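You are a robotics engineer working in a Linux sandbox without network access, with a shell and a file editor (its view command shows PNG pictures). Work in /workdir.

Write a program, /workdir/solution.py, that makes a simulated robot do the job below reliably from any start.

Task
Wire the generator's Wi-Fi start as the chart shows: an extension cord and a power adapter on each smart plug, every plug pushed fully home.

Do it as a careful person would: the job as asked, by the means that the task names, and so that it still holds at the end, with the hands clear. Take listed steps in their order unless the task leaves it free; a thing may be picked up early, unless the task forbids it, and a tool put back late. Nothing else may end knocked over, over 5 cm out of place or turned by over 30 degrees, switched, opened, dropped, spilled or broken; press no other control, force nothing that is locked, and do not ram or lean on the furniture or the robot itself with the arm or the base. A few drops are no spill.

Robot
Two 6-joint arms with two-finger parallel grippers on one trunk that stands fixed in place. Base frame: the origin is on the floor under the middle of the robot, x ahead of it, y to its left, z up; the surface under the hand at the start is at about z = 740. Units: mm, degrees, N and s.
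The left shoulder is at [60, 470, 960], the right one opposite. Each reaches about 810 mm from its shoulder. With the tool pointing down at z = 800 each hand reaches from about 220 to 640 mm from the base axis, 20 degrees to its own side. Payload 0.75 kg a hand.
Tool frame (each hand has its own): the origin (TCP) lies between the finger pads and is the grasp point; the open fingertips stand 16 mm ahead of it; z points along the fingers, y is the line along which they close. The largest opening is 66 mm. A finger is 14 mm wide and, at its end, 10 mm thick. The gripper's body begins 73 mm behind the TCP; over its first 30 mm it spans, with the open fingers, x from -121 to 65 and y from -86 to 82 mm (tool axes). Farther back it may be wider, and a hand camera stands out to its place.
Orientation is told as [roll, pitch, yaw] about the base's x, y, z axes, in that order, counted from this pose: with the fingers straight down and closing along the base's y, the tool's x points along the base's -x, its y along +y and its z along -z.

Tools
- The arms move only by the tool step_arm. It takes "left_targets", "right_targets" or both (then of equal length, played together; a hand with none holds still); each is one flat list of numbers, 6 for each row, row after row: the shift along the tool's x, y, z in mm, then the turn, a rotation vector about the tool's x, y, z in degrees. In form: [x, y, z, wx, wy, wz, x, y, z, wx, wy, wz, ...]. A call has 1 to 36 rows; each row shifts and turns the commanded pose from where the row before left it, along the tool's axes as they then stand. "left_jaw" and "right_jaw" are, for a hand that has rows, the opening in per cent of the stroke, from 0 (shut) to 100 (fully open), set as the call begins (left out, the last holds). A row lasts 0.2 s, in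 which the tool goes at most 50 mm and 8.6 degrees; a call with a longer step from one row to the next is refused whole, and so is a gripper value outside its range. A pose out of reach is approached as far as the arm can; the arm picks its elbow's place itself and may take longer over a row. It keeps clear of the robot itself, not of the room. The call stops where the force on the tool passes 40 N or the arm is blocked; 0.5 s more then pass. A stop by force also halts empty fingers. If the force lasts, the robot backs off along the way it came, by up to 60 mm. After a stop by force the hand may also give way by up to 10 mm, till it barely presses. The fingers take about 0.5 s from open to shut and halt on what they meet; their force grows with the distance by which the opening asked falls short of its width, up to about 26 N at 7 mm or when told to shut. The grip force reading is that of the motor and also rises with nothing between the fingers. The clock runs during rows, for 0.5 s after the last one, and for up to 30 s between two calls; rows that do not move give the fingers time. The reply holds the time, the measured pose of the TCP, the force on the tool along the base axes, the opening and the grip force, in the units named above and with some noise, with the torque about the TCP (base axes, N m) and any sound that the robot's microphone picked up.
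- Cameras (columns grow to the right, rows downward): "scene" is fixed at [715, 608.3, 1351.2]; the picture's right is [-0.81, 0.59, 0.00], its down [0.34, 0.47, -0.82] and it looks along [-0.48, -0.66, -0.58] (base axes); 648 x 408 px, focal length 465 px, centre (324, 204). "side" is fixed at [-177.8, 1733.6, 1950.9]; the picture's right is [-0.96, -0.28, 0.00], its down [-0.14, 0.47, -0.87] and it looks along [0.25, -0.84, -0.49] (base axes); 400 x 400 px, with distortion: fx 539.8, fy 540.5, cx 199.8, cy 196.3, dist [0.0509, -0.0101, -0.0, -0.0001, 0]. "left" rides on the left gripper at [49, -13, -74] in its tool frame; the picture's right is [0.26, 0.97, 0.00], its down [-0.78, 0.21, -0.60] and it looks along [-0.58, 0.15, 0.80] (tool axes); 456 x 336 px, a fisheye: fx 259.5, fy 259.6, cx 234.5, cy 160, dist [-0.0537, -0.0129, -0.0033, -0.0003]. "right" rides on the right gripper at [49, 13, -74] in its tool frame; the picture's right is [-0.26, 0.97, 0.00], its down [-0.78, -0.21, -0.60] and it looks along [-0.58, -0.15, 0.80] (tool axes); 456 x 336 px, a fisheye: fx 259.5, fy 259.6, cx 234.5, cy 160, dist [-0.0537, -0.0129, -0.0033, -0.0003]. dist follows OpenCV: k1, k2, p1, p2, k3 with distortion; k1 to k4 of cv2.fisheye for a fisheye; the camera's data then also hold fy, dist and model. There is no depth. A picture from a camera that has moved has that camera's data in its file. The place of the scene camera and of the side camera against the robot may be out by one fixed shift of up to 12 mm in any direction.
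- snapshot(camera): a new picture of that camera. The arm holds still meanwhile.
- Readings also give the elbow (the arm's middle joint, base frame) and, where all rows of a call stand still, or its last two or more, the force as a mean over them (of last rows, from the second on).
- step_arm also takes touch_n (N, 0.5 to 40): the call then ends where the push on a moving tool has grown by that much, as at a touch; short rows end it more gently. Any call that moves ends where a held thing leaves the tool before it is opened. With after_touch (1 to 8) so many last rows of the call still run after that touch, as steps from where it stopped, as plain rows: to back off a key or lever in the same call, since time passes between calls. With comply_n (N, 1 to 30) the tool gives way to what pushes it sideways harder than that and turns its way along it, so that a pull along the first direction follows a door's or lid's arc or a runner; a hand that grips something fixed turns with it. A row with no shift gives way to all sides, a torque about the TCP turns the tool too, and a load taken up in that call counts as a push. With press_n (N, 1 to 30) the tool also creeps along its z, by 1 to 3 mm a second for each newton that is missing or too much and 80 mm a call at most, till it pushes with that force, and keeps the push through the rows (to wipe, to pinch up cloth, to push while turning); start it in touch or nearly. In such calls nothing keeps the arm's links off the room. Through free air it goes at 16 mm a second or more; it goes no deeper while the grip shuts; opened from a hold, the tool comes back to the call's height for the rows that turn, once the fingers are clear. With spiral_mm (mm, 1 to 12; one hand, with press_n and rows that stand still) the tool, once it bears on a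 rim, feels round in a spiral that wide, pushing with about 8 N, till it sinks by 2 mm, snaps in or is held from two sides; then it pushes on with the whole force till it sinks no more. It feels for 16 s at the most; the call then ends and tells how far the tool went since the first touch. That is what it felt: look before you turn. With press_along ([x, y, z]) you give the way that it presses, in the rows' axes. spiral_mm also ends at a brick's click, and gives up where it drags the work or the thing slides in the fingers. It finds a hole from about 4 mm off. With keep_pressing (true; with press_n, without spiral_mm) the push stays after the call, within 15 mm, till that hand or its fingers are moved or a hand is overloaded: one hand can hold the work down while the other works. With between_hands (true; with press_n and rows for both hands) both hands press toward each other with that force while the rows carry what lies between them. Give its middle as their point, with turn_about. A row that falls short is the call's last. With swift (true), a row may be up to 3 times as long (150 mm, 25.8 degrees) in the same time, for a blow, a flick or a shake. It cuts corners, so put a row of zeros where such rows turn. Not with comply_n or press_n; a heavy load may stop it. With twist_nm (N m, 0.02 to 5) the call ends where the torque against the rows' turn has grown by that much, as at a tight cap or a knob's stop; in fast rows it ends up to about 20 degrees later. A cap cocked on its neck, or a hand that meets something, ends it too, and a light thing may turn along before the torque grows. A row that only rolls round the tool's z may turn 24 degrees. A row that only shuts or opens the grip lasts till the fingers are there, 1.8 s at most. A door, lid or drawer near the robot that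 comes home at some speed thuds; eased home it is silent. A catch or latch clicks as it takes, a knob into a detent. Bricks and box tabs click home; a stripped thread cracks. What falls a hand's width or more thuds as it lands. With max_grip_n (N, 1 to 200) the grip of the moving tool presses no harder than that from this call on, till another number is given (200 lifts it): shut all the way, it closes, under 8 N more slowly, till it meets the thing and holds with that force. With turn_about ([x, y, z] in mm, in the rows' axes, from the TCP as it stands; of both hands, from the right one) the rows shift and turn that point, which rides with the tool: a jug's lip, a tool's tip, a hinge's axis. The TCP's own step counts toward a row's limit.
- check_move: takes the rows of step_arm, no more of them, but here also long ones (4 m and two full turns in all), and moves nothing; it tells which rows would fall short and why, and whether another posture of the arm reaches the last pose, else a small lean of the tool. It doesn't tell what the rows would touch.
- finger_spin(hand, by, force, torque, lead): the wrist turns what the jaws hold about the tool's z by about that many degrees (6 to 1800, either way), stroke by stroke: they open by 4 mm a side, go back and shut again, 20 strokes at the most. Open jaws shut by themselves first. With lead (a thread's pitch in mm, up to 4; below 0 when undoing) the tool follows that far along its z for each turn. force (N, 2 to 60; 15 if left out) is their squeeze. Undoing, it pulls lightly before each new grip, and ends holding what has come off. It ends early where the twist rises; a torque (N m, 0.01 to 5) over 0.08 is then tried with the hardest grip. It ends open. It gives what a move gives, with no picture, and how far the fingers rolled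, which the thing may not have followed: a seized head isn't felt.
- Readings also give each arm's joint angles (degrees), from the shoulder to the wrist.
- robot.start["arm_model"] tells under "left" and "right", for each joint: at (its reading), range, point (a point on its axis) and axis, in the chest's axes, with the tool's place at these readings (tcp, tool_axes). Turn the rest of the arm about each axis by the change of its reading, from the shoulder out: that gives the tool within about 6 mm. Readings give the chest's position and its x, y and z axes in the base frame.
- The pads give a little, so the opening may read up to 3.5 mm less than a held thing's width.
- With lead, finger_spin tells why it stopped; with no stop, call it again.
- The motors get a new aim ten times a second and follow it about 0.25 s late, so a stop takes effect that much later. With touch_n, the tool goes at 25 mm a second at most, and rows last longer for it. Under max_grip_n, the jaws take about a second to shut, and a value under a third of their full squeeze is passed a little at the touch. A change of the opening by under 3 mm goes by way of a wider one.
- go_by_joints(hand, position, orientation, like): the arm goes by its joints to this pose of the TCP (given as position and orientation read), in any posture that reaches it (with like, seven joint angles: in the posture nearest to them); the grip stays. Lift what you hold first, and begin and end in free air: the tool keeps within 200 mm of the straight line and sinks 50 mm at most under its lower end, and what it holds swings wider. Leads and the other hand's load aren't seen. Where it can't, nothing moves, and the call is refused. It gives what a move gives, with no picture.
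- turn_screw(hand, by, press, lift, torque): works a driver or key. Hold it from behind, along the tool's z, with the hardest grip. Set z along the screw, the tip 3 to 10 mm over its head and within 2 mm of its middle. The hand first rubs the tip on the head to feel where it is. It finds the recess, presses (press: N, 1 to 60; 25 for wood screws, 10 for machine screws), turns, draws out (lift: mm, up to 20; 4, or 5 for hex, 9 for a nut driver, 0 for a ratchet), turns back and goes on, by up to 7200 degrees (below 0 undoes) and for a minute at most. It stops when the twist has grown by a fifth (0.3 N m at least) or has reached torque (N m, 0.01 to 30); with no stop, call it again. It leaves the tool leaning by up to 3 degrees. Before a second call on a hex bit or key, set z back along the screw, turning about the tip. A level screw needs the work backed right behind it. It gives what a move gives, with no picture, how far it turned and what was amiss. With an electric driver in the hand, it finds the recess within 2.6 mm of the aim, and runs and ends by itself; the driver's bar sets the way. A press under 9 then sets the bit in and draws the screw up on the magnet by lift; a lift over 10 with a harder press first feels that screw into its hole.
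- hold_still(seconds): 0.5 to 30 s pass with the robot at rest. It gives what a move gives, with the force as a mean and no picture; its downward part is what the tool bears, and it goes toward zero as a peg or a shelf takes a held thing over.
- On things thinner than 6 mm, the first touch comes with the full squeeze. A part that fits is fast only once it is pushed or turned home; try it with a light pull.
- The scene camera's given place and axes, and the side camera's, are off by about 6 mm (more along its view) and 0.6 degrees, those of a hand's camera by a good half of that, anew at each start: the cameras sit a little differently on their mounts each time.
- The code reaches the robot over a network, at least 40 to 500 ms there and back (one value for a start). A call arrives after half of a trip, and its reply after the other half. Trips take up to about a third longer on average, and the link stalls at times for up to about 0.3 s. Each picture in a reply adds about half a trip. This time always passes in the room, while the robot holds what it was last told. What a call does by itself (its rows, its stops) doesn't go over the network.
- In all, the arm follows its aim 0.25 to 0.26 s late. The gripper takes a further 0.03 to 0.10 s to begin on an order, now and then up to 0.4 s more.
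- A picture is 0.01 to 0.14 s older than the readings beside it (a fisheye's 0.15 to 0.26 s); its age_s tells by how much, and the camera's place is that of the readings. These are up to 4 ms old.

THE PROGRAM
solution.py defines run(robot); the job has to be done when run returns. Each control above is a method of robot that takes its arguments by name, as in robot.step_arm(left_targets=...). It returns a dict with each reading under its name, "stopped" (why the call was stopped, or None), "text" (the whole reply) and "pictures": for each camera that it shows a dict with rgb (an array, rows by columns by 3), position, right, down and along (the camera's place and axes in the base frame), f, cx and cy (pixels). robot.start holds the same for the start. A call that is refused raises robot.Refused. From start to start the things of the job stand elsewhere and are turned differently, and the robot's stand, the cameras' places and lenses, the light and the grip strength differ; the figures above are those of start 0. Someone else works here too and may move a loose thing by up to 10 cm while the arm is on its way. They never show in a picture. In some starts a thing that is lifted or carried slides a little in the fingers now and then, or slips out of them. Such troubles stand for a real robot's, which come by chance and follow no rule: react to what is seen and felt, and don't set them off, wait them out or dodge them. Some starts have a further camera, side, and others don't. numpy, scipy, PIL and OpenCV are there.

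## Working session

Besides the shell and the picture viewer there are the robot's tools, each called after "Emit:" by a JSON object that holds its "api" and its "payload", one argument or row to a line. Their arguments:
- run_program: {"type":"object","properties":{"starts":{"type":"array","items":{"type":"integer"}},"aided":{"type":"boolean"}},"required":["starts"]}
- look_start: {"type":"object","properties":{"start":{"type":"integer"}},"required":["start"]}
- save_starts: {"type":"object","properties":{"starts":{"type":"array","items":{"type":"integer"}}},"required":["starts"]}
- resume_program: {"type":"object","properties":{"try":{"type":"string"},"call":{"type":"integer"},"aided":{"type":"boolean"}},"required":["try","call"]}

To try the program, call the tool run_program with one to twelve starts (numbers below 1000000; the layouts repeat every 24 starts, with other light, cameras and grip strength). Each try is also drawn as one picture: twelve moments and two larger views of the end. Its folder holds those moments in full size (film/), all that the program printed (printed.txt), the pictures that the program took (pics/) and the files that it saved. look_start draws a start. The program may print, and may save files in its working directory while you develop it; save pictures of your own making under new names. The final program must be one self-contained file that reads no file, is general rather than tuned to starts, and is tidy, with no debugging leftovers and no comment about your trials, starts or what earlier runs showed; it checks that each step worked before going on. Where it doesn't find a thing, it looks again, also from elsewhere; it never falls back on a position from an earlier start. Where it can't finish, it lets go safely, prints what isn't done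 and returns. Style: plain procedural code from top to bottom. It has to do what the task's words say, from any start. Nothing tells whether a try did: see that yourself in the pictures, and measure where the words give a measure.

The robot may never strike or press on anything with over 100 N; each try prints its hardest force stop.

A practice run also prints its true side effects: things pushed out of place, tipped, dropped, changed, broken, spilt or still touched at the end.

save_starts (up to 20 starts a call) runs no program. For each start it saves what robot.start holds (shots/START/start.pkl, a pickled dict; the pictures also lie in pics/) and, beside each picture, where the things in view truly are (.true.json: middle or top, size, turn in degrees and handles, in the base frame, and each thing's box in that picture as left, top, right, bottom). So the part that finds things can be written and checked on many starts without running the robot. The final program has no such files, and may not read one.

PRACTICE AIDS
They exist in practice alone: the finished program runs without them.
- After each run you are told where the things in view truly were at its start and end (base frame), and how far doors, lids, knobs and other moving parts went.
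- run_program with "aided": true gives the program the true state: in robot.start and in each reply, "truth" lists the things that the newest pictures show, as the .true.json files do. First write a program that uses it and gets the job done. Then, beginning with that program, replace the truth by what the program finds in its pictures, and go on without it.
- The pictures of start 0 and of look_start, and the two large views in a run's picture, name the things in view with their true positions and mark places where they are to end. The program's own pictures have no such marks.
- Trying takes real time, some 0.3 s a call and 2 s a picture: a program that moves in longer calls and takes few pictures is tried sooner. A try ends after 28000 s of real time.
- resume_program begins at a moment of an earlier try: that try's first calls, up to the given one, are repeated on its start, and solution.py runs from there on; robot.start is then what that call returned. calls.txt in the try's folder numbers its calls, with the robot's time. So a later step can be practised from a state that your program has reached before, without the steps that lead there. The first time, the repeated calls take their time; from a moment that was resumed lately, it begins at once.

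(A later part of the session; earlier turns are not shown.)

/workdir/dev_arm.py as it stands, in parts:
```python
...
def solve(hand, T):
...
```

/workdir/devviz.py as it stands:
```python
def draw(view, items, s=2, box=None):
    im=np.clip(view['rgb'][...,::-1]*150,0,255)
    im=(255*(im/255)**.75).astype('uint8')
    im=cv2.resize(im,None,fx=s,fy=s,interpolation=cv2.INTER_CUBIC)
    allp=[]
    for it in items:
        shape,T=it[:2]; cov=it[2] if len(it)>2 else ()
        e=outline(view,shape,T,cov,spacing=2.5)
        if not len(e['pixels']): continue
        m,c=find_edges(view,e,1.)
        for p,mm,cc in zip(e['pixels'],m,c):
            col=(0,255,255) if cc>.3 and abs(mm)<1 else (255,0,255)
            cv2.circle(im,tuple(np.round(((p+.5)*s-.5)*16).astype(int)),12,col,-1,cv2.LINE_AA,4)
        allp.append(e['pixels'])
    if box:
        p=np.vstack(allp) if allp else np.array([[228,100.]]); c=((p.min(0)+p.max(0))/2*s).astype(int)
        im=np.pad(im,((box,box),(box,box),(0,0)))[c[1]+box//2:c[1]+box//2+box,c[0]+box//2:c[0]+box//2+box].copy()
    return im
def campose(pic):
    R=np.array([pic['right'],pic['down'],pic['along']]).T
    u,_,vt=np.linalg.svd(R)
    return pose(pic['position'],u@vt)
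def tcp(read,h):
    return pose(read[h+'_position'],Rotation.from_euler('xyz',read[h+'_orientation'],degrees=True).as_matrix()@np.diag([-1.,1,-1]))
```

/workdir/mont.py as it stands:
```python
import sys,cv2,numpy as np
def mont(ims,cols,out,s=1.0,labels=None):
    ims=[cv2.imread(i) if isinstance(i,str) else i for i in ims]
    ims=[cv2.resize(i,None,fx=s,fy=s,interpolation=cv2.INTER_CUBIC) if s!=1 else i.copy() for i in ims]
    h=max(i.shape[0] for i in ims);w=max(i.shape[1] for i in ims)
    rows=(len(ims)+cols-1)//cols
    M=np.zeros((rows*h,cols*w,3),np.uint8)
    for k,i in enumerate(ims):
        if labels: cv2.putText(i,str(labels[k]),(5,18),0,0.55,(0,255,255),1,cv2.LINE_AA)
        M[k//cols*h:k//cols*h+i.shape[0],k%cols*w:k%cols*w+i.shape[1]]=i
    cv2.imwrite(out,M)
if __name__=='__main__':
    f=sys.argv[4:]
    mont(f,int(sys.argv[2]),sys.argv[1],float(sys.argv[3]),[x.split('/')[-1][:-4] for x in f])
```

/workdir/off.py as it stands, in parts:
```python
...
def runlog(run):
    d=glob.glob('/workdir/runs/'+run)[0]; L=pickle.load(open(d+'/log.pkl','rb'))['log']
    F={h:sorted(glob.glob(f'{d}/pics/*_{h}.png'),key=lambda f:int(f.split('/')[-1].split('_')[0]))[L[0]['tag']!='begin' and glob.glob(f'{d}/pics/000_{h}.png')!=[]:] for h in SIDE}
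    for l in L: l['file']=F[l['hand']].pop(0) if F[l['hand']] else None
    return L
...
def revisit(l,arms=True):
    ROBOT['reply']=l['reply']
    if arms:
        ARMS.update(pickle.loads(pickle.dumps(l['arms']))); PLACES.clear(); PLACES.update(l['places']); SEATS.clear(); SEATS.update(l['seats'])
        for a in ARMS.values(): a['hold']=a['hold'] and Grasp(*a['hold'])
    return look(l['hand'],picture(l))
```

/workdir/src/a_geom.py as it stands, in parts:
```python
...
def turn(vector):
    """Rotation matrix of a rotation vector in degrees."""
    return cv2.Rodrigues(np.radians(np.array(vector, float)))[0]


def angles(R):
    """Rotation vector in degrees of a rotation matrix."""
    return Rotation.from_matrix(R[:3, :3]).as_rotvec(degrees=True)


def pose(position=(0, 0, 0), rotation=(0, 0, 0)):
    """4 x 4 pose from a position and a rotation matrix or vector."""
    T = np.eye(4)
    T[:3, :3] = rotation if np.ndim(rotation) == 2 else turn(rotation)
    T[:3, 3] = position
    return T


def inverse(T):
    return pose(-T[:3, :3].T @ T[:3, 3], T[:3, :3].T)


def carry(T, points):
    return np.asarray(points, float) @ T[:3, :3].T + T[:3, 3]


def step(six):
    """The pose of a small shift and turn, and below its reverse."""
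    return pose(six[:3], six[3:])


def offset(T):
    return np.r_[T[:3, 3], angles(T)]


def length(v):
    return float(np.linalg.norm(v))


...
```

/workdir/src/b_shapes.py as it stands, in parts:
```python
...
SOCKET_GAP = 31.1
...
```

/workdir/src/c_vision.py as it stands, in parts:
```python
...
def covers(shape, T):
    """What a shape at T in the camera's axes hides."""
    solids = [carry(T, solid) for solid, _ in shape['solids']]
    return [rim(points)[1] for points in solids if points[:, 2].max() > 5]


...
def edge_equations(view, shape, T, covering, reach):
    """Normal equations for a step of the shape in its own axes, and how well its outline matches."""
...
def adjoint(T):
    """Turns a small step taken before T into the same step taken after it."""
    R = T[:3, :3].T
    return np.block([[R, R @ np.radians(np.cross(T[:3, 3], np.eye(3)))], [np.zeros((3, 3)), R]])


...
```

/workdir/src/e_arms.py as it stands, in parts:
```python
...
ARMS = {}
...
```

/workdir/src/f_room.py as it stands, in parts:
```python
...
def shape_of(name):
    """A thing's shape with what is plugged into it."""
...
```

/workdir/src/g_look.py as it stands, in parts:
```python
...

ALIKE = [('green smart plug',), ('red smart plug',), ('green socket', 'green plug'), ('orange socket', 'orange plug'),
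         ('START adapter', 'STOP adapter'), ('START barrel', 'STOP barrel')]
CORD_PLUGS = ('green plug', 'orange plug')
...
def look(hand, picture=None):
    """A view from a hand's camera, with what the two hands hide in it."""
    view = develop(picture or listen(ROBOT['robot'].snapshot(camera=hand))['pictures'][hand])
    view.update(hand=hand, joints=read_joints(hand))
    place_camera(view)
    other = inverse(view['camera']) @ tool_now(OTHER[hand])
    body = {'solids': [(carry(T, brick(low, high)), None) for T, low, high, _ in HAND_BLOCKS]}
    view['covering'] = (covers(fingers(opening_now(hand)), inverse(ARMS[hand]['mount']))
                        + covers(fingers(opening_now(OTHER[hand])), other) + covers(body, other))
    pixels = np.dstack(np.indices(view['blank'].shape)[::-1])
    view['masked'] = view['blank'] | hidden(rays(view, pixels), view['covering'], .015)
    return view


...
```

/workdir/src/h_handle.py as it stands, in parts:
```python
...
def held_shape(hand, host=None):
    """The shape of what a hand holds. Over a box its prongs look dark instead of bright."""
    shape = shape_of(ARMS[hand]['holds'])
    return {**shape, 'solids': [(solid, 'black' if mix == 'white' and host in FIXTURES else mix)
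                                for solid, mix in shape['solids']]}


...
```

Emit:
{"api": "run_program", "payload": {
  "starts": [116,117,119,98]
}}

```text
start 116: the program ran to its end; ended at 1081 s after 440 calls; force stops 0; side effects: none; picture: runs/039_start116/film.png
truly, at the start (base frame, mm): short orange extension cord middle [576.0, 248.0, 785.0]; short orange cord socket middle [471.0, 150.0, 749.0], turned 160.0 degrees; short orange cord plug middle [524.0, 120.0, 750.0], turned 156.0 degrees; short green extension cord middle [409.0, 334.0, 745.0]; short green cord socket middle [316.0, 213.0, 750.0], turned 153.0 degrees; short green cord plug middle [366.0, 179.0, 750.0], turned 153.0 degrees; adapter lead middle [508.0, -420.0, 743.0]; power adapter middle [439.0, -259.0, 755.0], turned 13.0 degrees; barrel plug middle [501.0, -243.0, 746.0], turned 13.0 degrees; adapter lead middle [370.0, -358.0, 743.0]; power adapter middle [334.0, -210.0, 755.0], turned 30.0 degrees; barrel plug middle [388.0, -176.0, 746.0], turned 30.0 degrees; green taped smart plug middle [453.0, 6.0, 755.0], turned -177.0 degrees; red taped smart plug middle [534.0, -9.0, 755.0], turned 179.0 degrees
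truly, at the end (base frame, mm): short orange extension cord middle [578.0, 245.0, 782.0]; short orange cord socket middle [471.0, 150.0, 749.0], turned 160.0 degrees; short orange cord plug middle [526.0, 116.0, 751.0], turned 155.0 degrees; short green extension cord middle [422.0, 402.0, 747.0]; short green cord socket middle [550.0, 332.0, 750.0], turned -106.0 degrees; short green cord plug middle [435.0, 246.0, 751.0], turned 178.0 degrees; adapter lead middle [508.0, -420.0, 743.0]; power adapter middle [439.0, -259.0, 755.0], turned 13.0 degrees; barrel plug middle [501.0, -243.0, 746.0], turned 13.0 degrees; adapter lead middle [394.0, -434.0, 743.0]; power adapter middle [334.0, -210.0, 755.0], turned 30.0 degrees; barrel plug middle [522.0, -395.0, 748.0], turned 52.0 degrees; green taped smart plug middle [453.0, 6.0, 755.0], turned -177.0 degrees; red taped smart plug middle [534.0, -9.0, 755.0], turned 179.0 degrees
Trouble: the START barrel is not seen at the relay.

start 117: the program ran to its end; ended at 1038 s after 477 calls; force stops 0; side effects: none; picture: runs/039_start117/film.png
truly, at the start (base frame, mm): short orange extension cord middle [601.0, 199.0, 793.0]; short orange cord socket middle [507.0, 101.0, 750.0], turned 149.0 degrees; short orange cord plug middle [553.0, 59.0, 750.0], turned 144.0 degrees; short green extension cord middle [343.0, 278.0, 745.0]; short green cord socket middle [322.0, 127.0, 750.0], turned -177.0 degrees; short green cord plug middle [382.0, 122.0, 750.0], turned -177.0 degrees; adapter lead middle [417.0, -308.0, 743.0]; power adapter middle [461.0, -138.0, 755.0], turned -26.0 degrees; barrel plug middle [520.0, -164.0, 746.0], turned -26.0 degrees; adapter lead middle [374.0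, -441.0, 743.0]; power adapter middle [320.0, -274.0, 755.0], turned 5.0 degrees; barrel plug middle [382.0, -268.0, 746.0], turned -6.0 degrees; green taped smart plug middle [454.0, 3.0, 755.0], turned -168.0 degrees; red taped smart plug middle [576.0, -35.0, 755.0], turned 156.0 degrees
truly, at the end (base frame, mm): short orange extension cord middle [606.0, 198.0, 780.0]; short orange cord socket middle [506.0, 100.0, 750.0], turned 152.0 degrees; short orange cord plug middle [553.0, 58.0, 751.0], turned 142.0 degrees; short green extension cord middle [551.0, 111.0, 776.0]; short green cord socket middle [432.0, 206.0, 756.0], turned 61.0 degrees; short green cord plug middle [396.0, 150.0, 753.0], turned 66.0 degrees; adapter lead middle [476.0, -318.0, 743.0]; power adapter middle [461.0, -138.0, 755.0], turned -26.0 degrees; barrel plug middle [520.0, -164.0, 746.0], turned -27.0 degrees; adapter lead middle [436.0, -408.0, 747.0]; power adapter middle [320.0, -274.0, 755.0], turned 5.0 degrees; barrel plug middle [520.0, -349.0, 749.0], turned -73.0 degrees; red taped smart plug middle [576.0, -35.0, 755.0], turned 156.0 degrees; green taped smart plug middle [454.0, 3.0, 755.0], turned -168.0 degrees

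start 119: the program ran to its end; ended at 1073 s after 455 calls; force stops 1, the hardest at 40 N; side effects: none; picture: runs/039_start119/film.png
truly, at the start (base frame, mm): short orange extension cord middle [478.0, 250.0, 744.0]; short orange cord socket middle [444.0, 121.0, 750.0], turned 153.0 degrees; short orange cord plug middle [494.0, 87.0, 750.0], turned 154.0 degrees; short green extension cord middle [275.0, 276.0, 745.0]; short green cord socket middle [275.0, 124.0, 750.0], turned -168.0 degrees; short green cord plug middle [336.0, 128.0, 750.0], turned -169.0 degrees; adapter lead middle [434.0, -317.0, 743.0]; power adapter middle [432.0, -140.0, 755.0], turned -10.0 degrees; barrel plug middle [495.0, -151.0, 746.0], turned -9.0 degrees; adapter lead middle [418.0, -353.0, 744.0]; power adapter middle [305.0, -219.0, 755.0], turned 30.0 degrees; barrel plug middle [360.0, -185.0, 746.0], turned 28.0 degrees; green taped smart plug middle [386.0, -26.0, 755.0], turned -142.0 degrees; red taped smart plug middle [522.0, -14.0, 755.0], turned 175.0 degrees; wiring chart middle [709.0, 23.0, 873.0], turned -102.0 degrees
truly, at the end (base frame, mm): short orange extension cord middle [478.0, 250.0, 744.0]; short orange cord socket middle [444.0, 120.0, 750.0], turned 153.0 degrees; short orange cord plug middle [494.0, 86.0, 750.0], turned 154.0 degrees; short green extension cord middle [442.0, 361.0, 747.0]; short green cord socket middle [442.0, 211.0, 750.0], turned -173.0 degrees; short green cord plug middle [407.0, 215.0, 751.0], turned 157.0 degrees; adapter lead middle [456.0, -318.0, 743.0]; power adapter middle [432.0, -140.0, 755.0], turned -10.0 degrees; barrel plug middle [495.0, -151.0, 746.0], turned -9.0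 degrees; adapter lead middle [420.0, -368.0, 745.0]; power adapter middle [305.0, -219.0, 755.0], turned 30.0 degrees; barrel plug middle [445.0, -324.0, 748.0], turned 45.0 degrees; green taped smart plug middle [386.0, -26.0, 755.0], turned -142.0 degrees; red taped smart plug middle [522.0, -14.0, 755.0], turned 175.0 degrees; wiring chart middle [709.0, 23.0, 873.0], turned -102.0 degrees
Trouble: stopped in row 5 (left hand): the force on the tool passed its limit at 40 N (the readings are from after the stop); the commanded pose is now the measured one.

start 98: the program ran to its end; ended at 1061 s after 479 calls; force stops 0; side effects: none; picture: runs/039_start98/film.png
truly, at the start (base frame, mm): short orange extension cord middle [518.0, 210.0, 744.0]; short orange cord socket middle [453.0, 93.0, 750.0], turned 140.0 degrees; short orange cord plug middle [494.0, 49.0, 750.0], turned 140.0 degrees; short green extension cord middle [289.0, 232.0, 745.0]; short green cord socket middle [294.0, 80.0, 750.0], turned -167.0 degrees; short green cord plug middle [355.0, 86.0, 750.0], turned -167.0 degrees; adapter lead middle [451.0, -388.0, 743.0]; power adapter middle [461.0, -213.0, 755.0], turned -14.0 degrees; barrel plug middle [524.0, -226.0, 746.0], turned -14.0 degrees; adapter lead middle [315.0, -476.0, 743.0]; power adapter middle [320.0, -301.0, 755.0], turned -12.0 degrees; barrel plug middle [383.0, -312.0, 746.0], turned -12.0 degrees; green taped smart plug middle [410.0, -43.0, 755.0], turned -164.0 degrees; red taped smart plug middle [530.0, -61.0, 755.0], turned -170.0 degrees
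truly, at the end (base frame, mm): short orange extension cord middle [519.0, 210.0, 744.0]; short orange cord socket middle [453.0, 93.0, 750.0], turned 140.0 degrees; short orange cord plug middle [494.0, 49.0, 750.0], turned 140.0 degrees; short green extension cord middle [328.0, 301.0, 747.0]; short green cord socket middle [458.0, 247.0, 753.0], turned -101.0 degrees; short green cord plug middle [434.0, 184.0, 751.0], turned -144.0 degrees; adapter lead middle [452.0, -388.0, 743.0]; power adapter middle [461.0, -213.0, 755.0], turned -14.0 degrees; barrel plug middle [524.0, -226.0, 746.0], turned -14.0 degrees; adapter lead middle [464.0, -424.0, 743.0]; power adapter middle [320.0, -301.0, 755.0], turned -12.0 degrees; barrel plug middle [472.0, -301.0, 747.0], turned 122.0 degrees; red taped smart plug middle [530.0, -61.0, 755.0], turned -170.0 degrees; green taped smart plug middle [410.0, -43.0, 755.0], turned -164.0 degrees; wiring chart middle [747.0, -88.0, 873.0], turned -75.0 degrees
```

```bash
cd /workdir; for d in runs/039_start*; do echo == $d; grep "TRIAL\|TROUBLE" $d/trace.txt | sed 's/  */ /g; s/\[ /[/g; s/ \]/]/g; s/TRIAL //; s/green plug/P/; s/START barrel/B/; s/ pads.*\] *\(\[\]\)\?$//' | cut -d' ' -f4- | cut -c1-100; done
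```

```text
== runs/039_start116
P firm (1.5, 0) first [-0.2 1.4 -2.] end [-0.2 1.4 -2.4] F [-0.5 -1.1 14.3] took 4
P zig (1.5, 0) first [-0.3 1.8 -2.1] end [5. -0.1 1.2] F [2. -0.7 8.6] took 7
P ring (1.5, 0) first [0.6 0.1 -1.3] end [1.2 0.1 1.8] F [-4.3 0.6 13.9] took 11
P firm (-2, 0) first [0.3 -3.3 -1.1] end [0.4 -3.5 -1.3] F [-1.6 -0.4 14.3] took 4
P zig (-2, 0) first [0.3 -2.6 -2.3] end [0.4 -1.8 -0.8] F [-5.9 3.4 15.4] took 7
P ring (-2, 0) first [0.3 -2. -1.8] end [0.4 -2.2 -0.7] F [-8.5 3.8 16.6] took 11
P firm (0, 2.5) first [0.6 -0.2 -0.6] end [0.8 -0.2 -0.] F [0.1 -1.4 12.9] took 4
P zig (0, 2.5) first [0.3 -0.8 0.2] end [0.6 0.7 -0.1] F [-2. 0.4 13.2] took 6
P ring (0, 2.5) first [0.7 0.5 0.4] end [0.7 0.6 -0.6] F [-2.1 1.2 13.4] took 11
P firm (0, -2) first [0.3 -0.2 -4.6] end [0.4 -0.4 -4.4] F [-1. 1. 14.4] took 4
P zig (0, -2) first [0.3 0.4 -3.8] end [0.3 -1.3 0.4] F [-2.4 1.1 13.4] took 8
P ring (0, -2) first [0.3 0.3 -5.3] end [1. 0.1 1.3] F [-6.4 1.3 15.5] took 11
P firm (1.5, 2.5) first [0.7 0.9 0.8] end [0.8 0.8 0.6] F [-0.1 -0.3 14.] took 4
P zig (1.5, 2.5) first [0.8 0.7 1.1] end [0.9 0.5 1.2] F [-4.7 2.1 15.2] took 6
P ring (1.5, 2.5) first [0.6 1. 0.7] end [0.9 0.8 1.1] F [-5.6 3.2 14.5] took 11
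P firm (-2, -1.5) first [0.2 -1.9 -3.6] end [0.2 -2. -3.6] F [-0.1 -0.3 14.3] took 4
P zig (-2, -1.5) first [0.2 -1.9 -3.6] end [0.3 -0.9 -0.2] F [-2.4 1.1 12.8] took 8
P ring (-2, -1.5) first [0.2 -1.1 -3.8] end [0.8 0.2 0.1] F [-4.8 2.1 14.] took 11
P spiral (1.5, 0) first [0.3 1. -1.6] end [0.8 1.1 0.5] F [-5.9 5.4 17.] took 18
P spiral (-2, 0) first [0.7 0.6 1.3] end [0.4 -6.5 -4.9] F [-10.6 5.2 11.3] took 11
P spiral (0, 2.5) first [0.4 4. 1.7] end [0.6 5. 3.9] F [-2.1 2.7 12.8] took 18
P spiral (0, -2) first [0.4 4.4 -0.2] end [0.6 5.7 6.2] F [-0.1 9. 12.4] took 18
B firm (1.5, 0) first [1.5 0.4 -0.6] end [3.2 0.3 -0.4] F [8.4 2.4 8.5] took 4
B zig (1.5, 0) first [0.6 0.7 -0.3] end [3.1 0.2 1.7] F [0.4 -0.1 7.9] took 7
B ring (1.5, 0) first [-0.8 -0.3 -1.5] end [3.5 -0.2 0.9] F [4.2 -0.6 7.8] took 10
B firm (-2, 0) first [-0.7 -1.9 -1.7] end [-0.5 -1.9 -1.6] F [-1. -0.4 12.7] took 4
B zig (-2, 0) first [0.3 -2. -1.1] end [3. -0.1 -0.] F [1.7 -0.8 7.7] took 7
B ring (-2, 0) first [0.2 -1.7 -0.5] end [4.2 -0.2 2.] F [-2. -1. 10.1] took 10
B firm (0, 2.5) first [2.1 -0.3 2.5] end [2.1 -0.3 2.5] F [-5.5 -0.8 6.1] took 0
B zig (0, 2.5) first [1.6 -0.4 1.8] end [3.7 -0.1 1.4] F [1. 0. 8.3] took 8
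B ring (0, 2.5) first [1.5 -0.4 1.2] end [4. -0.4 1.2] F [-2.4 0.6 9.6] took 10
B firm (0, -2) first [-1. -0.8 -4.1] end [-0.9 -0.8 -4.1] F [0.4 0.6 13.6] took 4
B zig (0, -2) first [-1. -0. -3.6] end [2.4 0.1 2.1] F [3.9 1. 6.4] took 8
B ring (0, -2) first [-1. -0.3 -3.4] end [3.5 -0.1 3.] F [-2.8 -1. 8.4] took 11
B firm (1.5, 2.5) first [-0.5 1. 0.4] end [-0.5 0.7 0.2] F [-3.4 -0.1 15.6] took 4
B zig (1.5, 2.5) first [-0.7 1. -0.7] end [-0.4 0.6 0.5] F [-6.1 -0.2 13.4] took 7
B ring (1.5, 2.5) first [-0.5 1.2 -0.7] end [3. -0.8 1.3] F [-0.9 1.2 8.] took 10
B firm (-2, -1.5) first [-0.9 -3.1 -4.2] end [-0.8 -3.2 -4.4] F [-0.3 0.2 14.4] took 3
B zig (-2, -1.5) first [-1. -2.8 -3.8] end [3.4 -0.1 1.8] F [-1.8 1.2 8.2] took 7
B ring (-2, -1.5) first [-0.9 -2.3 -3.3] end [3.2 -0.4 3.2] F [-1.2 0.7 8.4] took 10
B spiral (1.5, 0) first [-0.8 0.9 -1.9] end [9.6 3.9 -0.4] F [-2. 0.1 3.9] took 15
== runs/039_start117
P firm (1.5, 0) first [-0.2 2.1 -1.1] end [-0.2 2. -1.] F [0.9 -0.9 15.] took 3
P zig (1.5, 0) first [3. -0. -0.6] end [3. -0. -0.6] F [1.1 0. 3.7] took 0
P ring (1.5, 0) first [0.1 1.1 -0.5] end [4.7 -0.4 1.2] F [3.9 -1.5 7.7] took 10
P firm (-2, 0) first [0.1 -2.6 -2.3] end [0.2 -2.8 -2.2] F [1. -0.7 15.5] took 4
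P zig (-2, 0) first [0.1 -3. -1.1] end [0.2 -2. -0.4] F [-1.5 1.7 12.5] took 7
P ring (-2, 0) first [0.1 -2.4 -1.5] end [0.2 -0.9 0.6] F [-2.7 1.8 13.9] took 10
P firm (0, 2.5) first [0.1 -0.7 1.2] end [0.2 -0.8 1.1] F [-0.6 0.2 14.4] took 3
P zig (0, 2.5) first [0.1 -0.8 1.1] end [5.3 -0.2 4.9] F [0.9 -0.9 9.1] took 7
P ring (0, 2.5) first [0.2 -0.4 0.8] end [0.9 0.4 0.7] F [-5. 1.3 13.5] took 10
P firm (0, -2) first [0.2 -0.9 -2.8] end [0.2 -1.1 -2.8] F [1.4 -2. 14.4] took 3
P zig (0, -2) first [0.2 0.3 -3.1] end [0.9 0.9 1.4] F [-6.1 2.9 13.1] took 8
P ring (0, -2) first [0.2 1. -2.6] end [5. 0.4 4.1] F [2.7 -1.9 6.8] took 10
P firm (1.5, 2.5) first [0.3 1.4 0.9] end [0.6 1.1 0.9] F [-0.1 0.5 15.1] took 3
P zig (1.5, 2.5) first [0.3 1.3 1.5] end [4.9 0.2 3.5] F [-1.4 -0.4 9.] took 6
P ring (1.5, 2.5) first [0.5 1.1 1.1] end [0.7 0.8 0.5] F [-4. 2.5 13.5] took 10
P firm (-2, -1.5) first [0.1 -1.7 -2.5] end [0.2 -1.8 -2.7] F [1. -1.9 13.2] took 3
P zig (-2, -1.5) first [0.1 -1.8 -2.3] end [0.2 -2.1 -0.6] F [-0.2 -0.9 12.4] took 6
P ring (-2, -1.5) first [0.1 -2.2 -3.] end [0.2 -0.9 -0.8] F [-1. 1.4 14.6] took 10
P spiral (1.5, 0) first [0.1 2.8 -1.3] end [0.7 1.2 1.4] F [-4.6 7.5 9.] took 17
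P spiral (-2, 0) first [0.1 3.3 0.3] end [1. 0.9 2.3] F [0.6 5.4 12.4] took 17
P spiral (0, 2.5) first [0.6 12.8 7.6] end [2. 15.2 5.6] F [9.8 -1.7 8.8] took 17
P spiral (0, -2) first [1.4 12.5 8.7] end [1.5 9.7 -0.3] F [0.7 3. 6.9] took 14
B firm (1.5, 0) first [1.6 0.3 -0.8] end [3.2 0.4 -0.7] F [4.9 -0.6 8.4] took 3
B zig (1.5, 0) first [2.5 0.4 -0.1] end [2.5 0.4 -0.1] F [-5.1 -1.5 6.7] took 0
B ring (1.5, 0) first [1.4 0.1 0.] end [3.8 0.1 0.2] F [-1. -0.6 10.5] took 9
B firm (-2, 0) first [-0.1 -2.3 -0.8] end [4.2 -0.4 -0.6] F [-3. -1.2 11.4] took 3
B zig (-2, 0) first [-0.2 -2. -1.3] end [3.3 -0.1 -0.2] F [2.7 -1.1 9.] took 7
B ring (-2, 0) first [-0.4 -2.5 -1.3] end [3.5 0. -0.1] F [1. -1.1 9.] took 9
B firm (0, 2.5) first [2.3 -0.1 1.5] end [2.3 -0.1 1.5] F [-1. -1.8 5.7] took 0
B zig (0, 2.5) first [2.6 -0.3 2.4] end [2.6 -0.3 2.4] F [-4.6 -1.5 7.5] took 0
B ring (0, 2.5) first [2.2 -0.5 2.7] end [2.2 -0.5 2.7] F [-4.7 -3. 7.2] took 0
B firm (0, -2) first [-1.1 -2.1 -3.3] end [-1. -2.3 -3.5] F [-2.5 -0.4 15.1] took 3
B zig (0, -2) first [-1.1 -3.3 -2.5] end [3.8 -0.4 2.] F [-3.5 -1.4 11.] took 7
B ring (0, -2) first [-1.1 -1.4 -2.7] end [3.6 -0.2 0.8] F [-0.6 -0.6 10.4] took 9
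B firm (1.5, 2.5) first [1.9 -0.1 1.5] end [1.9 -0.1 1.5] F [-2.1 -2.4 6.] took 0
B zig (1.5, 2.5) first [2.1 -0.3 1.8] end [2.1 -0.3 1.8] F [-2.8 -1.4 5.7] took 0
B ring (1.5, 2.5) first [1.4 -0. 2.3] end [6.2 -0.5 2.] F [-0.9 -0.5 9.1] took 8
B firm (-2, -1.5) first [-1.1 -3.3 -5.9] end [-1. -3.5 -6.] F [-1.1 -1.8 15.3] took 3
B zig (-2, -1.5) first [-1.1 -3.5 -3.9] end [2.6 -0.1 0.5] F [-0.5 0. 8.] took 7
B ring (-2, -1.5) first [-1.2 -5.7 -4.3] end [3.1 0. 0.6] F [-0.9 -0.1 8.8] took 9
B spiral (1.5, 0) first [1.7 -0.6 -0.4] end [6.9 -0.7 -0.1] F [-3.1 -0.1 2.] took 7
B spiral (-2, 0) first [-1.1 -5.1 -3.] end [6.6 -0.3 0.5] F [-1.5 -0.1 3.7] took 11
B spiral (0, 2.5) first [-1. -2.7 -3.1] end [6.2 -0.3 -1.1] F [-1. -0.6 2.9] took 11
B spiral (0, -2) first [-0.8 -5.8 -7.9] end [4.3 0.2 -3.9] F [9.4 -0.9 5.4] took 17
== runs/039_start119
P firm (1.5, 0) first [-0.2 3.2 -0.5] end [-0.1 3.5 -0.7] F [0.6 0.4 13.4] took 4
P zig (1.5, 0) first [-0.2 3.4 0.1] end [-0.2 0.5 1.5] F [-5.6 3.1 16.7] took 7
P ring (1.5, 0) first [-0.2 2.2 -0.3] end [2.9 -0. -0.1] F [7.1 -3.1 6.8] took 11
P firm (-2, 0) first [0. -0.5 -0.9] end [0.1 -0.5 -0.7] F [2.5 0.2 13.] took 4
P zig (-2, 0) first [0. -0.3 -0.8] end [4.4 -0.5 0.7] F [3.7 -0.2 7.1] took 7
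P ring (-2, 0) first [0.2 -0.1 -0.6] end [6.6 -0.6 1.5] F [1.3 -0.2 7.7] took 11
P firm (0, 2.5) first [0.7 0.6 2.] end [0.9 0.5 1.6] F [-2.2 1.1 14.8] took 3
P zig (0, 2.5) first [0.6 0.9 1.8] end [0.9 0.5 1.8] F [-5.8 4. 15.3] took 6
P ring (0, 2.5) first [0.7 0.7 2.3] end [5.4 -0.4 3.2] F [-0.4 0.1 8.5] took 11
P firm (0, -2) first [0.2 0.8 -2.8] end [0.3 1.1 -2.6] F [-1.4 1.1 13.7] took 4
P zig (0, -2) first [0.2 0.7 -3.] end [5.1 0.2 3.7] F [-2. 1.4 8.3] took 7
P ring (0, -2) first [0.3 0.7 -2.1] end [5.7 -0.2 3.5] F [-4.1 2.4 11.2] took 11
P firm (1.5, 2.5) first [0.7 0.8 1.9] end [0.8 0.7 1.4] F [-2.7 3.1 15.5] took 4
P zig (1.5, 2.5) first [0.1 3.3 1.] end [5.6 0.1 3.6] F [-3.9 2.1 11.2] took 7
P ring (1.5, 2.5) first [0.6 1. 1.1] end [5.7 -0.1 3.5] F [-3.9 1.8 11.3] took 11
P firm (-2, -1.5) first [0.4 -0.4 -1.6] end [0.6 -0. -1.3] F [-2.7 2. 14.1] took 3
P zig (-2, -1.5) first [0.2 -0.2 -2.9] end [0.9 0.3 1.1] F [-3. 0.9 12.] took 8
P ring (-2, -1.5) first [0.3 -0.2 -2.2] end [5.6 0.5 4.3] F [-3.7 1.1 9.8] took 11
P spiral (1.5, 0) first [0.3 3.2 -0.1] end [0.3 1.2 -6.5] F [1.1 3. 5.4] took 14
P spiral (-2, 0) first [0.3 2.3 0.5] end [0.9 1. 1.1] F [-0.8 3. 10.8] took 17
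P spiral (0, 2.5) first [0.3 4.5 5.5] end [4.9 0.3 6.5] F [1.2 0.8 8.5] took 17
P spiral (0, -2) first [0.9 1.5 0.2] end [5.4 0.2 8.7] F [11.5 0.5 6.] took 18
TROUBLE stopped in row 5 (left hand): the force on the tool passed its limit at 40 N (the readings a
B firm (1.5, 0) first [0.9 1.2 -1.] end [4.3 -0.3 -1.2] F [-1.4 1.7 10.4] took 3
B zig (1.5, 0) first [2.6 -0.4 -0.6] end [2.6 -0.4 -0.6] F [-3.3 0.7 5.7] took 0
B ring (1.5, 0) first [0.7 1.6 -1.] end [4.5 -0.4 -0.4] F [-1.5 -0.4 10.4] took 10
B firm (-2, 0) first [1.1 -0.6 -0.3] end [3.8 -0.5 -0.4] F [1. 0. 10.8] took 3
B zig (-2, 0) first [1.9 -0.3 -0.9] end [1.9 -0.3 -0.9] F [-1.8 -1.6 5.] took 0
B ring (-2, 0) first [2.4 -0.3 -0.8] end [2.4 -0.3 -0.8] F [-1.2 0.3 5.9] took 0
B firm (0, 2.5) first [0.8 -0.1 0.2] end [3.2 -0.2 0.1] F [2.5 3.1 7.7] took 3
B zig (0, 2.5) first [0.7 1.4 1.1] end [4.1 -0.2 0.8] F [-1.6 -2.8 9.8] took 7
B ring (0, 2.5) first [2. -0.3 1.4] end [2. -0.3 1.4] F [-1.5 0.1 4.9] took 0
B firm (0, -2) first [-0.6 1.2 -3.6] end [-0.4 1. -3.3] F [-0.5 0.1 12.5] took 3
B zig (0, -2) first [-0.7 1.1 -4.] end [4. -0.3 0.5] F [-2.6 0.7 9.3] took 7
B ring (0, -2) first [-0.5 1.3 -3.6] end [3.9 -0.3 0.7] F [1.3 0.2 9.6] took 10
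B firm (1.5, 2.5) first [-0.3 2.6 1.4] end [-0.1 2.4 1.1] F [-0.5 1. 13.4] took 3
B zig (1.5, 2.5) first [2.1 -0.2 1.1] end [2.1 -0.2 1.1] F [-1.2 0. 5.1] took 0
B ring (1.5, 2.5) first [2.4 -0.1 1.] end [2.4 -0.1 1.] F [-2.3 0.6 6.8] took 0
B firm (-2, -1.5) first [-0.6 -1.5 -2.6] end [-0.5 -1.5 -2.5] F [-0.5 -1.6 14.5] took 3
B zig (-2, -1.5) first [-0.7 -1.7 -2.7] end [3.8 -0.7 1.5] F [-0.1 -0.5 9.9] took 7
B ring (-2, -1.5) first [-0.7 -1.7 -2.6] end [3.7 -0.4 1.4] F [-0.3 -1.1 8.7] took 9
B spiral (1.5, 0) first [-0.3 1.7 -1.] end [6.4 -0.1 1.1] F [-2. 0.6 2.2] took 12
B spiral (-2, 0) first [-0.6 0.6 -4.2] end [4.2 -0.6 -1.8] F [-3.1 -0.9 4.2] took 13
B spiral (0, 2.5) first [-0.8 5.4 -1.5] end [0.7 6.7 3.3] F [2.3 -5.8 12.1] took 18
B spiral (0, -2) first [0.6 -4.7 -6.4] end [4.7 -0.5 -12.] F [2. 1. 7.] took 18
== runs/039_start98
P firm (1.5, 0) first [-0.2 3.4 -0.7] end [-0.2 3.6 -0.7] F [2.4 -0.4 14.7] took 4
P zig (1.5, 0) first [-0.3 2.2 -1.9] end [4.1 0.2 0.1] F [4.5 -1.1 8.3] took 8
P ring (1.5, 0) first [-0. 2.7 -1.7] end [5.2 0.6 3.6] F [2.1 -1.6 8.3] took 10
P firm (-2, 0) first [0.4 0.4 -0.3] end [0.6 0.4 0.7] F [-0.3 -1. 15.6] took 4
P zig (-2, 0) first [0.1 -1.5 -0.3] end [0.1 -1.5 1.2] F [-2.9 2.8 14.8] took 7
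P ring (-2, 0) first [0. -1.4 -0.1] end [5.5 0.8 4.8] F [-6.2 3.2 12.6] took 10
P firm (0, 2.5) first [0.8 1. 2.3] end [1. 0.9 2.8] F [-1.1 -0.7 15.8] took 4
P zig (0, 2.5) first [0.5 1.5 2.2] end [0.8 1.2 2.4] F [-5.3 2.7 16.5] took 7
P ring (0, 2.5) first [0.6 0.9 1.8] end [5.6 0.9 6.] F [-9.7 4. 14.5] took 10
P firm (0, -2) first [0. 1.1 -3.6] end [0.2 1.1 -3.5] F [0.2 -0.4 16.7] took 4
P zig (0, -2) first [0. 0.5 -2.1] end [0.1 -0.6 0.9] F [-1.9 1.8 13.6] took 8
P ring (0, -2) first [0. 1.6 -2.2] end [0.9 1.1 2.5] F [-4.2 2.3 14.4] took 10
P firm (1.5, 2.5) first [0.6 1.4 2.3] end [0.8 1.2 2.2] F [-1.5 1.3 15.3] took 4
P zig (1.5, 2.5) first [0.1 3.4 2.2] end [0.9 1.2 2.6] F [-4.3 2.2 13.7] took 7
P ring (1.5, 2.5) first [0.5 1.6 1.8] end [0.5 1.6 1.2] F [-5.1 3.8 15.6] took 10
P firm (-2, -1.5) first [-0. -0.3 -2.1] end [0.1 -0.1 -2.] F [0.7 0.5 13.] took 4
P zig (-2, -1.5) first [0. -0.9 -2.1] end [0.1 -1. 1.9] F [-3.6 3. 13.9] took 8
P ring (-2, -1.5) first [-0. -0. -2.4] end [0.7 1.3 1.8] F [-4. 1.8 14.6] took 11
P spiral (1.5, 0) first [0. 2.6 -0.5] end [0.1 6.1 6.9] F [-15.8 11. 16.1] took 17
P spiral (-2, 0) first [0.1 3.4 -1.4] end [5.3 1.1 6.3] F [2.7 -0.3 6.4] took 17
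P spiral (0, 2.5) first [0.9 1.4 3.3] end [5.6 1.1 6.6] F [-5.8 3.5 4.4] took 12
P spiral (0, -2) first [0.2 3.2 -5.3] end [0.2 6.3 1.4] F [4.7 3.8 9.2] took 17
B firm (1.5, 0) first [0.2 2. -0.8] end [3.8 -0.2 -0.5] F [2.7 2.9 9.8] took 3
B zig (1.5, 0) first [1.8 -0.1 -0.2] end [7.5 -0.4 0.1] F [4.1 1.6 7.4] took 7
B ring (1.5, 0) first [-0.7 2.9 -1.4] end [4.2 -0.3 1.3] F [-2.5 -0.5 10.5] took 9
B firm (-2, 0) first [0.4 -0.4 -0.3] end [3.5 -0.3 0.9] F [2.9 1.4 8.5] took 3
B zig (-2, 0) first [2.6 -0.4 1.1] end [2.6 -0.4 1.1] F [-6.1 -1.5 6.7] took 0
B ring (-2, 0) first [2.3 -0.4 1.] end [2.3 -0.4 1.] F [-3.6 -0.7 6.5] took 0
B firm (0, 2.5) first [1.4 -0.2 1.4] end [3.2 -0.3 1.4] F [3.9 3.1 8.5] took 3
B zig (0, 2.5) first [2.3 -0.3 2.] end [2.3 -0.3 2.] F [-2.9 0.7 6.9] took 0
B ring (0, 2.5) first [2.2 -0.2 2.2] end [2.2 -0.2 2.2] F [-4.1 0.8 5.5] took 0
B firm (0, -2) first [-0.8 0.6 -3.] end [-0.7 0.6 -3.2] F [-4.6 -0.5 16.1] took 3
B zig (0, -2) first [-0.7 0.4 -2.7] end [4.2 -0.4 1.4] F [-4.8 -0.9 11.1] took 7
B ring (0, -2) first [-1. 1.5 -3.7] end [4. -0.4 1.3] F [-3. -0.7 11.3] took 10
B firm (1.5, 2.5) first [-0.6 3.1 1.6] end [-0.5 3.1 1.6] F [-0.2 1. 13.7] took 3
B zig (1.5, 2.5) first [0.2 1.4 1.8] end [4.1 -0.5 1.6] F [-2.4 0.6 10.9] took 6
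B ring (1.5, 2.5) first [1. -0.4 1.8] end [6.1 -0.4 1.5] F [-0.3 0.3 8.7] took 10
B firm (-2, -1.5) first [-0.8 -1.2 -2.4] end [-0.6 -0.9 -2.4] F [0.4 -0.7 16.5] took 3
B zig (-2, -1.5) first [-1. -1.5 -2.5] end [4.1 -0.5 2.] F [-3.5 -0.1 11.5] took 6
B ring (-2, -1.5) first [-0.7 -0.6 -2.6] end [3.8 -0.4 1.5] F [-0.8 0.3 9.6] took 10
B spiral (1.5, 0) first [-0.6 2.1 0.2] end [6.6 -0.3 1.5] F [-2. -0.8 0.5] took 12
B spiral (-2, 0) first [-0.9 0.4 -3.6] end [6.3 -0.3 1.3] F [-2.3 -0.6 1.4] took 8
B spiral (0, 2.5) first [-1. 4.5 -3.3] end [-0.8 6.9 6.8] F [7.9 -0.5 9.6] took 12
B spiral (0, -2) first [-0.8 -1.1 -3.8] end [6.8 -0.4 0.2] F [-1.6 0.4 0.8] took 8
```

```bash
cd /workdir && grep -h "TRIAL.*spiral" runs/039_start117/trace.txt | sed 's/  */ /g' | cut -c1-600
```

```text
 218 474 TRIAL green plug spiral (1.5, 0) first [ 0.1 2.8 -1.3] end [0.7 1.2 1.4] F [-4.6 7.5 9. ] took 17 pads [-15.7 -0.1 1.7] ['the left tool went since the first touch: [-2.5, 1.1, -0.6]']
 229 508 TRIAL green plug spiral (-2, 0) first [0.1 3.3 0.3] end [1. 0.9 2.3] F [ 0.6 5.4 12.4] took 17 pads [-15.7 -0.1 1.8] ['the left tool went since the first touch: [-2.5, 1.9, -1.1]']
 240 543 TRIAL green plug spiral (0, 2.5) first [ 0.6 12.8 7.6] end [ 2. 15.2 5.6] F [ 9.8 -1.7 8.8] took 17 pads [-15. -0.2 1.6] ['the left tool went since the first touch: [0.8, -3.2, -2.0]']
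 251 573 TRIAL green plug spiral (0, -2) first [ 1.4 12.5 8.7] end [ 1.5 9.7 -0.3] F [0.7 3. 6.9] took 14 pads [-14.8 -0.2 1.2] ['the left tool went since the first touch: [8.6, 2.7, -0.2]']
 433 919 TRIAL START barrel spiral (1.5, 0) first [ 1.7 -0.6 -0.4] end [ 6.9 -0.7 -0.1] F [-3.1 -0.1 2. ] took 7 pads [-18.9 0.5 5.6] ['the right tool went since the first touch: [0.2, 0.2, -4.5]', 'heard: snap', 'stopped in row 2 (right hand): it sank and bears again, or is held from two sides; the commanded pose is now the measured one']
 445 948 TRIAL START barrel spiral (-2, 0) first [-1.1 -5.1 -3. ] end [ 6.6 -0.3 0.5] F [-1.5 -0.1 3.7] took 11 pads [-18.9 0.3 5.6] ['the right tool went since the first touch: [-5.5, -2.5, -8.0]', 'heard: snap', 'stopped in row 2 (right hand): it sank and bears again, or is held from two sides; the commanded pose is now the measured one']
 457 978 TRIAL START barrel spiral (0, 2.5) first [-1. -2.7 -3.1] end [ 6.2 -0.3 -1.1] F [-1. -0.6 2.9] took 11 pads [-18.7 0.3 5.6] ['the right tool went since the first touch: [-3.4, -1.3, -7.7]', 'stopped in row 2 (right hand): it sank and bears again, or is held from two sides; the commanded pose is now the measured one']
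 469 1016 TRIAL START barrel spiral (0, -2) first [-0.8 -5.8 -7.9] end [ 4.3 0.2 -3.9] F [ 9.4 -0.9 5.4] took 17 pads [-20.2 0.3 5.6] ['the right tool went since the first touch: [-7.4, -3.5, -5.8]']
```

```bash
cd /workdir && cat > s57.py <<'EOF'
exec(open('off.py').read())
import re
def fit_pair2(views, shapes, poses, priors, stiffness):
    for reach in (8, 6, 4, 3, 2, 1.5, 1, 1):
        H = stiffness.copy()
        g = stiffness @ np.concatenate([offset(inverse(T) @ prior) for T, prior in zip(poses, priors)])
        matches = []
        view=views[0]; across=poses[0]
        own, other = np.zeros((2, 6, len(H)))
        own[:, 6:12] = np.eye(6); other[:, 6:12] = adjoint(across); other[:, :6] = np.eye(6)
        sightings = [(shapes[0], poses[1], own), (shapes[1], poses[1] @ across, other)]
        for (shape, T, J), beside in zip(sightings, sightings[::-1]):
            covering = view['covering'] + ([] if shape is shapes[0] else covers(*beside[:2]))
            h, pull, match, _ = edge_equations(view, shape, T, covering, reach)
            H += J.T @ h @ J; g += J.T @ pull; matches.append(match)
        poses = [T @ step(change) for T, change in zip(poses, np.linalg.solve(H, g).reshape(-1, 6))]
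    return poses, matches
def sequences(run):
    L=runlog(run); seq=[]; 
    for l in L:
        holds=l['arms'][l['hand']]['holds']
        if l['tag']=='measure' and holds in CORD_PLUGS and 'pair' in l: seq.append(l)
        elif seq and l['tag']!='measure': yield seq; seq=[]
    if seq: yield seq
def replay(seq, variants):
    out={k:[] for k in variants}; G={k:None for k in variants}; old=[]
    for l in seq:
        view=revisit(l); hand=l['hand']; P=l['pair'][2]; arm=ARMS[hand]
        X=inverse(P[0]); label=np.sign(X[1,3]); seat=min([pose((0,SOCKET_GAP*label,0),turn((0,0,r))@turn((0,90,0))) for r in (0,180)],key=lambda s:length(angles(inverse(s)@X)))
        tips=lambda P0: carry(inverse(seat)@inverse(P0),(15.2,0,0))
        old.append(tips(P[0]))
        host=P[1]@P[0]
        for k,sp in variants.items():
            g=l['pair'][1][1] if G[k] is None else G[k]
            shapes=[held_shape(hand,'outlet'),shape_of('outlet')]
            bare=max((inverse(host)@g)[2,3],.5); shapes[0]['solids']=[(np.minimum(s,(bare,99,99)),m) for s,m in shapes[0]['solids']]
            A=adjoint(inverse(arm['mount']@g)@pose((0,0,8)))
            S=np.zeros((12,12)); S[:6,:6]=np.diag(1/np.square([4,3,3,1.5,1.5,1.5])); S[6:,6:]=A.T@np.diag(1/np.square(sp))@A
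            pr=[inverse(g)@host,g]
            Q,m=fit_pair2([view],shapes,pr,pr,S); G[k]=Q[1]
            out[k].append(np.r_[tips(Q[0]),m[0]])
    return np.array(old),{k:np.array(v) for k,v in out.items()}
if __name__=='__main__':
    V={'a':(.1,.3,.1,.2,3,.2),'b':(.03,.3,.03,.1,3,.1),'c':(.3,.3,.3,.3,2,.3)}
    for run in sys.argv[1:]:
        for seq in sequences(run):
            old,new=replay(seq,V); I=np.where(old[:,0]>2.4)[0]
            print(run,seq[0]['call'],len(seq))
            for i in I: print('  ',seq[i]['call'],old[i].round(1),*[new[k][i].round(2) for k in V])
EOF
time python3 s57.py 039_start119 039_start98 039_start117
```

```text
039_start119 34 96
   63 [ 2.9 -0.  -0.1] [2.96 0.   0.05 0.76] [2.98 0.07 0.11 0.75] [ 2.94 -0.01  0.07  0.76]
   79 [ 4.4 -0.5  0.7] [ 4.28 -1.03 -0.66  0.78] [ 4.29 -0.89 -0.49  0.78] [ 4.26 -1.06 -0.8   0.78]
   88 [ 6.6 -0.6  1.5] [ 6.47 -1.4  -0.54  0.75] [ 6.5  -1.35 -0.43  0.74] [ 6.45 -1.41 -0.77  0.75]
   90 [ 6.2 -0.9  2.9] [ 5.78 -1.41  0.48  0.72] [ 5.75 -1.42  0.55  0.72] [ 5.86 -1.39  0.4   0.73]
   121 [ 5.4 -0.4  3.2] [ 4.8  -0.84 -0.3   0.73] [ 4.78 -0.77 -0.04  0.71] [ 4.76 -0.98 -0.99  0.73]
   136 [5.1 0.2 3.7] [ 4.53 -0.2   0.18  0.74] [ 4.55 -0.11  0.65  0.73] [ 4.48 -0.26 -0.56  0.76]
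   145 [ 5.7 -0.2  3.5] [ 5.12 -1.08 -0.43  0.74] [ 5.15 -0.99  0.12  0.74] [ 4.99 -1.08 -1.21  0.76]
   162 [5.6 0.1 3.6] [ 4.96 -0.24  0.05  0.75] [ 5.03 -0.14  0.77  0.73] [ 4.9  -0.31 -0.59  0.76]
   171 [ 5.7 -0.1  3.5] [ 4.72 -0.54 -0.63  0.75] [ 4.81 -0.4   0.17  0.74] [ 4.66 -0.61 -1.28  0.76]
   198 [5.6 0.5 4.3] [4.92 0.29 0.2  0.74] [5.05 0.37 1.24 0.72] [ 4.86  0.21 -0.63  0.74]
   228 [4.9 0.3 6.5] [ 4.27 -0.42  1.42  0.63] [ 4.53 -0.24  2.57  0.55] [ 3.99 -0.59  0.71  0.72]
   240 [5.4 0.2 8.7] [ 4.69 -0.51  3.38  0.6 ] [ 5.31 -0.39  6.09  0.52] [ 4.09 -0.6   1.35  0.68]
039_start98 34 97
   49 [4.1 0.2 0.1] [4.14 0.28 0.24 0.78] [4.14 0.27 0.15 0.78] [4.11 0.3  0.44 0.78]
   51 [4.1 0.1 0.7] [4.09 0.09 0.6  0.76] [4.09 0.04 0.5  0.76] [4.08 0.16 0.78 0.76]
   53 [3.4 0.1 1. ] [3.42 0.08 0.64 0.77] [ 3.42 -0.01  0.52  0.76] [3.42 0.15 0.81 0.77]
   55 [2.8 0.1 2.5] [ 2.62 -0.    1.44  0.7 ] [ 2.59 -0.16  1.35  0.67] [2.65 0.13 1.8  0.71]
   63 [5.2 0.6 3.6] [4.81 0.38 1.09 0.75] [4.66 0.16 0.54 0.74] [4.86 0.52 1.75 0.74]
   65 [3.2 0.5 4. ] [2.88 0.21 1.38 0.74] [2.72 0.01 0.62 0.74] [2.92 0.33 1.93 0.73]
   93 [5.5 0.8 4.8] [4.97 0.51 0.81 0.69] [4.78 0.41 0.27 0.69] [4.98 0.41 0.3  0.71]
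   95 [2.9 0.6 5.4] [2.46 0.27 1.42 0.74] [2.3  0.19 1.   0.74] [2.44 0.17 0.83 0.75]
   121 [5.6 0.9 6. ] [5.01 0.59 1.03 0.7 ] [4.78 0.51 0.68 0.68] [5.02 0.45 0.08 0.73]
   226 [5.3 1.1 6.3] [4.66 0.44 0.49 0.74] [4.75 0.73 2.12 0.72] [4.65 0.37 0.07 0.73]
   228 [2.6 0.8 7.1] [2.1  0.17 1.03 0.72] [2.19 0.42 2.71 0.71] [2.07 0.13 0.64 0.73]
   239 [5.6 1.1 6.6] [4.81 0.47 0.03 0.75] [4.96 0.72 1.77 0.73] [ 4.84  0.45 -0.19  0.76]
039_start117 34 97
   49 [ 3.  -0.  -0.6] [ 3.04 -0.16 -0.42  0.82] [ 3.02 -0.17 -0.52  0.82] [ 3.02 -0.21 -0.58  0.82]
   59 [ 4.7 -0.4  1.2] [ 4.59 -0.68  0.91  0.82] [ 4.52 -0.74  0.54  0.81] [ 4.6  -0.64  0.84  0.83]
   61 [ 4.3 -0.5  1.9] [ 4.22 -0.7   1.32  0.8 ] [ 4.14 -0.79  1.08  0.79] [ 4.21 -0.68  1.26  0.8 ]
   63 [3.9 0.1 1.7] [3.79 0.03 0.42 0.76] [ 3.69 -0.06  0.17  0.74] [3.84 0.06 0.4  0.76]
   65 [3.2 0.2 1.7] [3.02 0.07 0.24 0.79] [ 2.92 -0.01 -0.04  0.76] [3.07 0.1  0.23 0.79]
   67 [2.4 0.2 2.6] [2.17 0.03 0.68 0.79] [ 2.02 -0.06  0.4   0.76] [2.27 0.06 0.75 0.78]
   108 [ 5.3 -0.2  4.9] [ 4.77 -0.62  1.98  0.74] [ 4.62 -0.62  2.07  0.72] [ 4.72 -0.73  1.41  0.76]
   110 [2.8 0.4 3.9] [2.35 0.18 0.75 0.79] [2.22 0.19 0.9  0.78] [2.29 0.11 0.22 0.8 ]
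   148 [5.  0.4 4.1] [ 4.58 -0.37  0.17  0.63] [ 4.5  -0.29  0.43  0.61] [ 4.46 -0.53 -0.53  0.67]
   150 [4.6 0.7 3.3] [ 4.14  0.42 -0.11  0.72] [ 4.05  0.51 -0.08  0.66] [ 4.07  0.16 -0.9   0.75]
   167 [4.9 0.2 3.5] [ 4.4  -0.55  1.26  0.78] [ 4.44 -0.25  2.21  0.74] [ 4.32 -0.73  0.35  0.79]
   169 [4.9 0.5 3.1] [4.53 0.07 0.09 0.76] [4.57 0.33 0.95 0.76] [ 4.47 -0.04 -0.74  0.78]
   171 [3.8 0.5 3.3] [3.43 0.07 0.16 0.78] [3.46 0.3  1.04 0.77] [ 3.4  -0.   -0.57  0.79]
   173 [2.8 0.5 3.4] [2.44 0.03 0.24 0.78] [2.47 0.21 1.1  0.76] [ 2.43 -0.02 -0.39  0.79]
real	1m22.715s
user	1m20.945s
sys	0m1.507s
```

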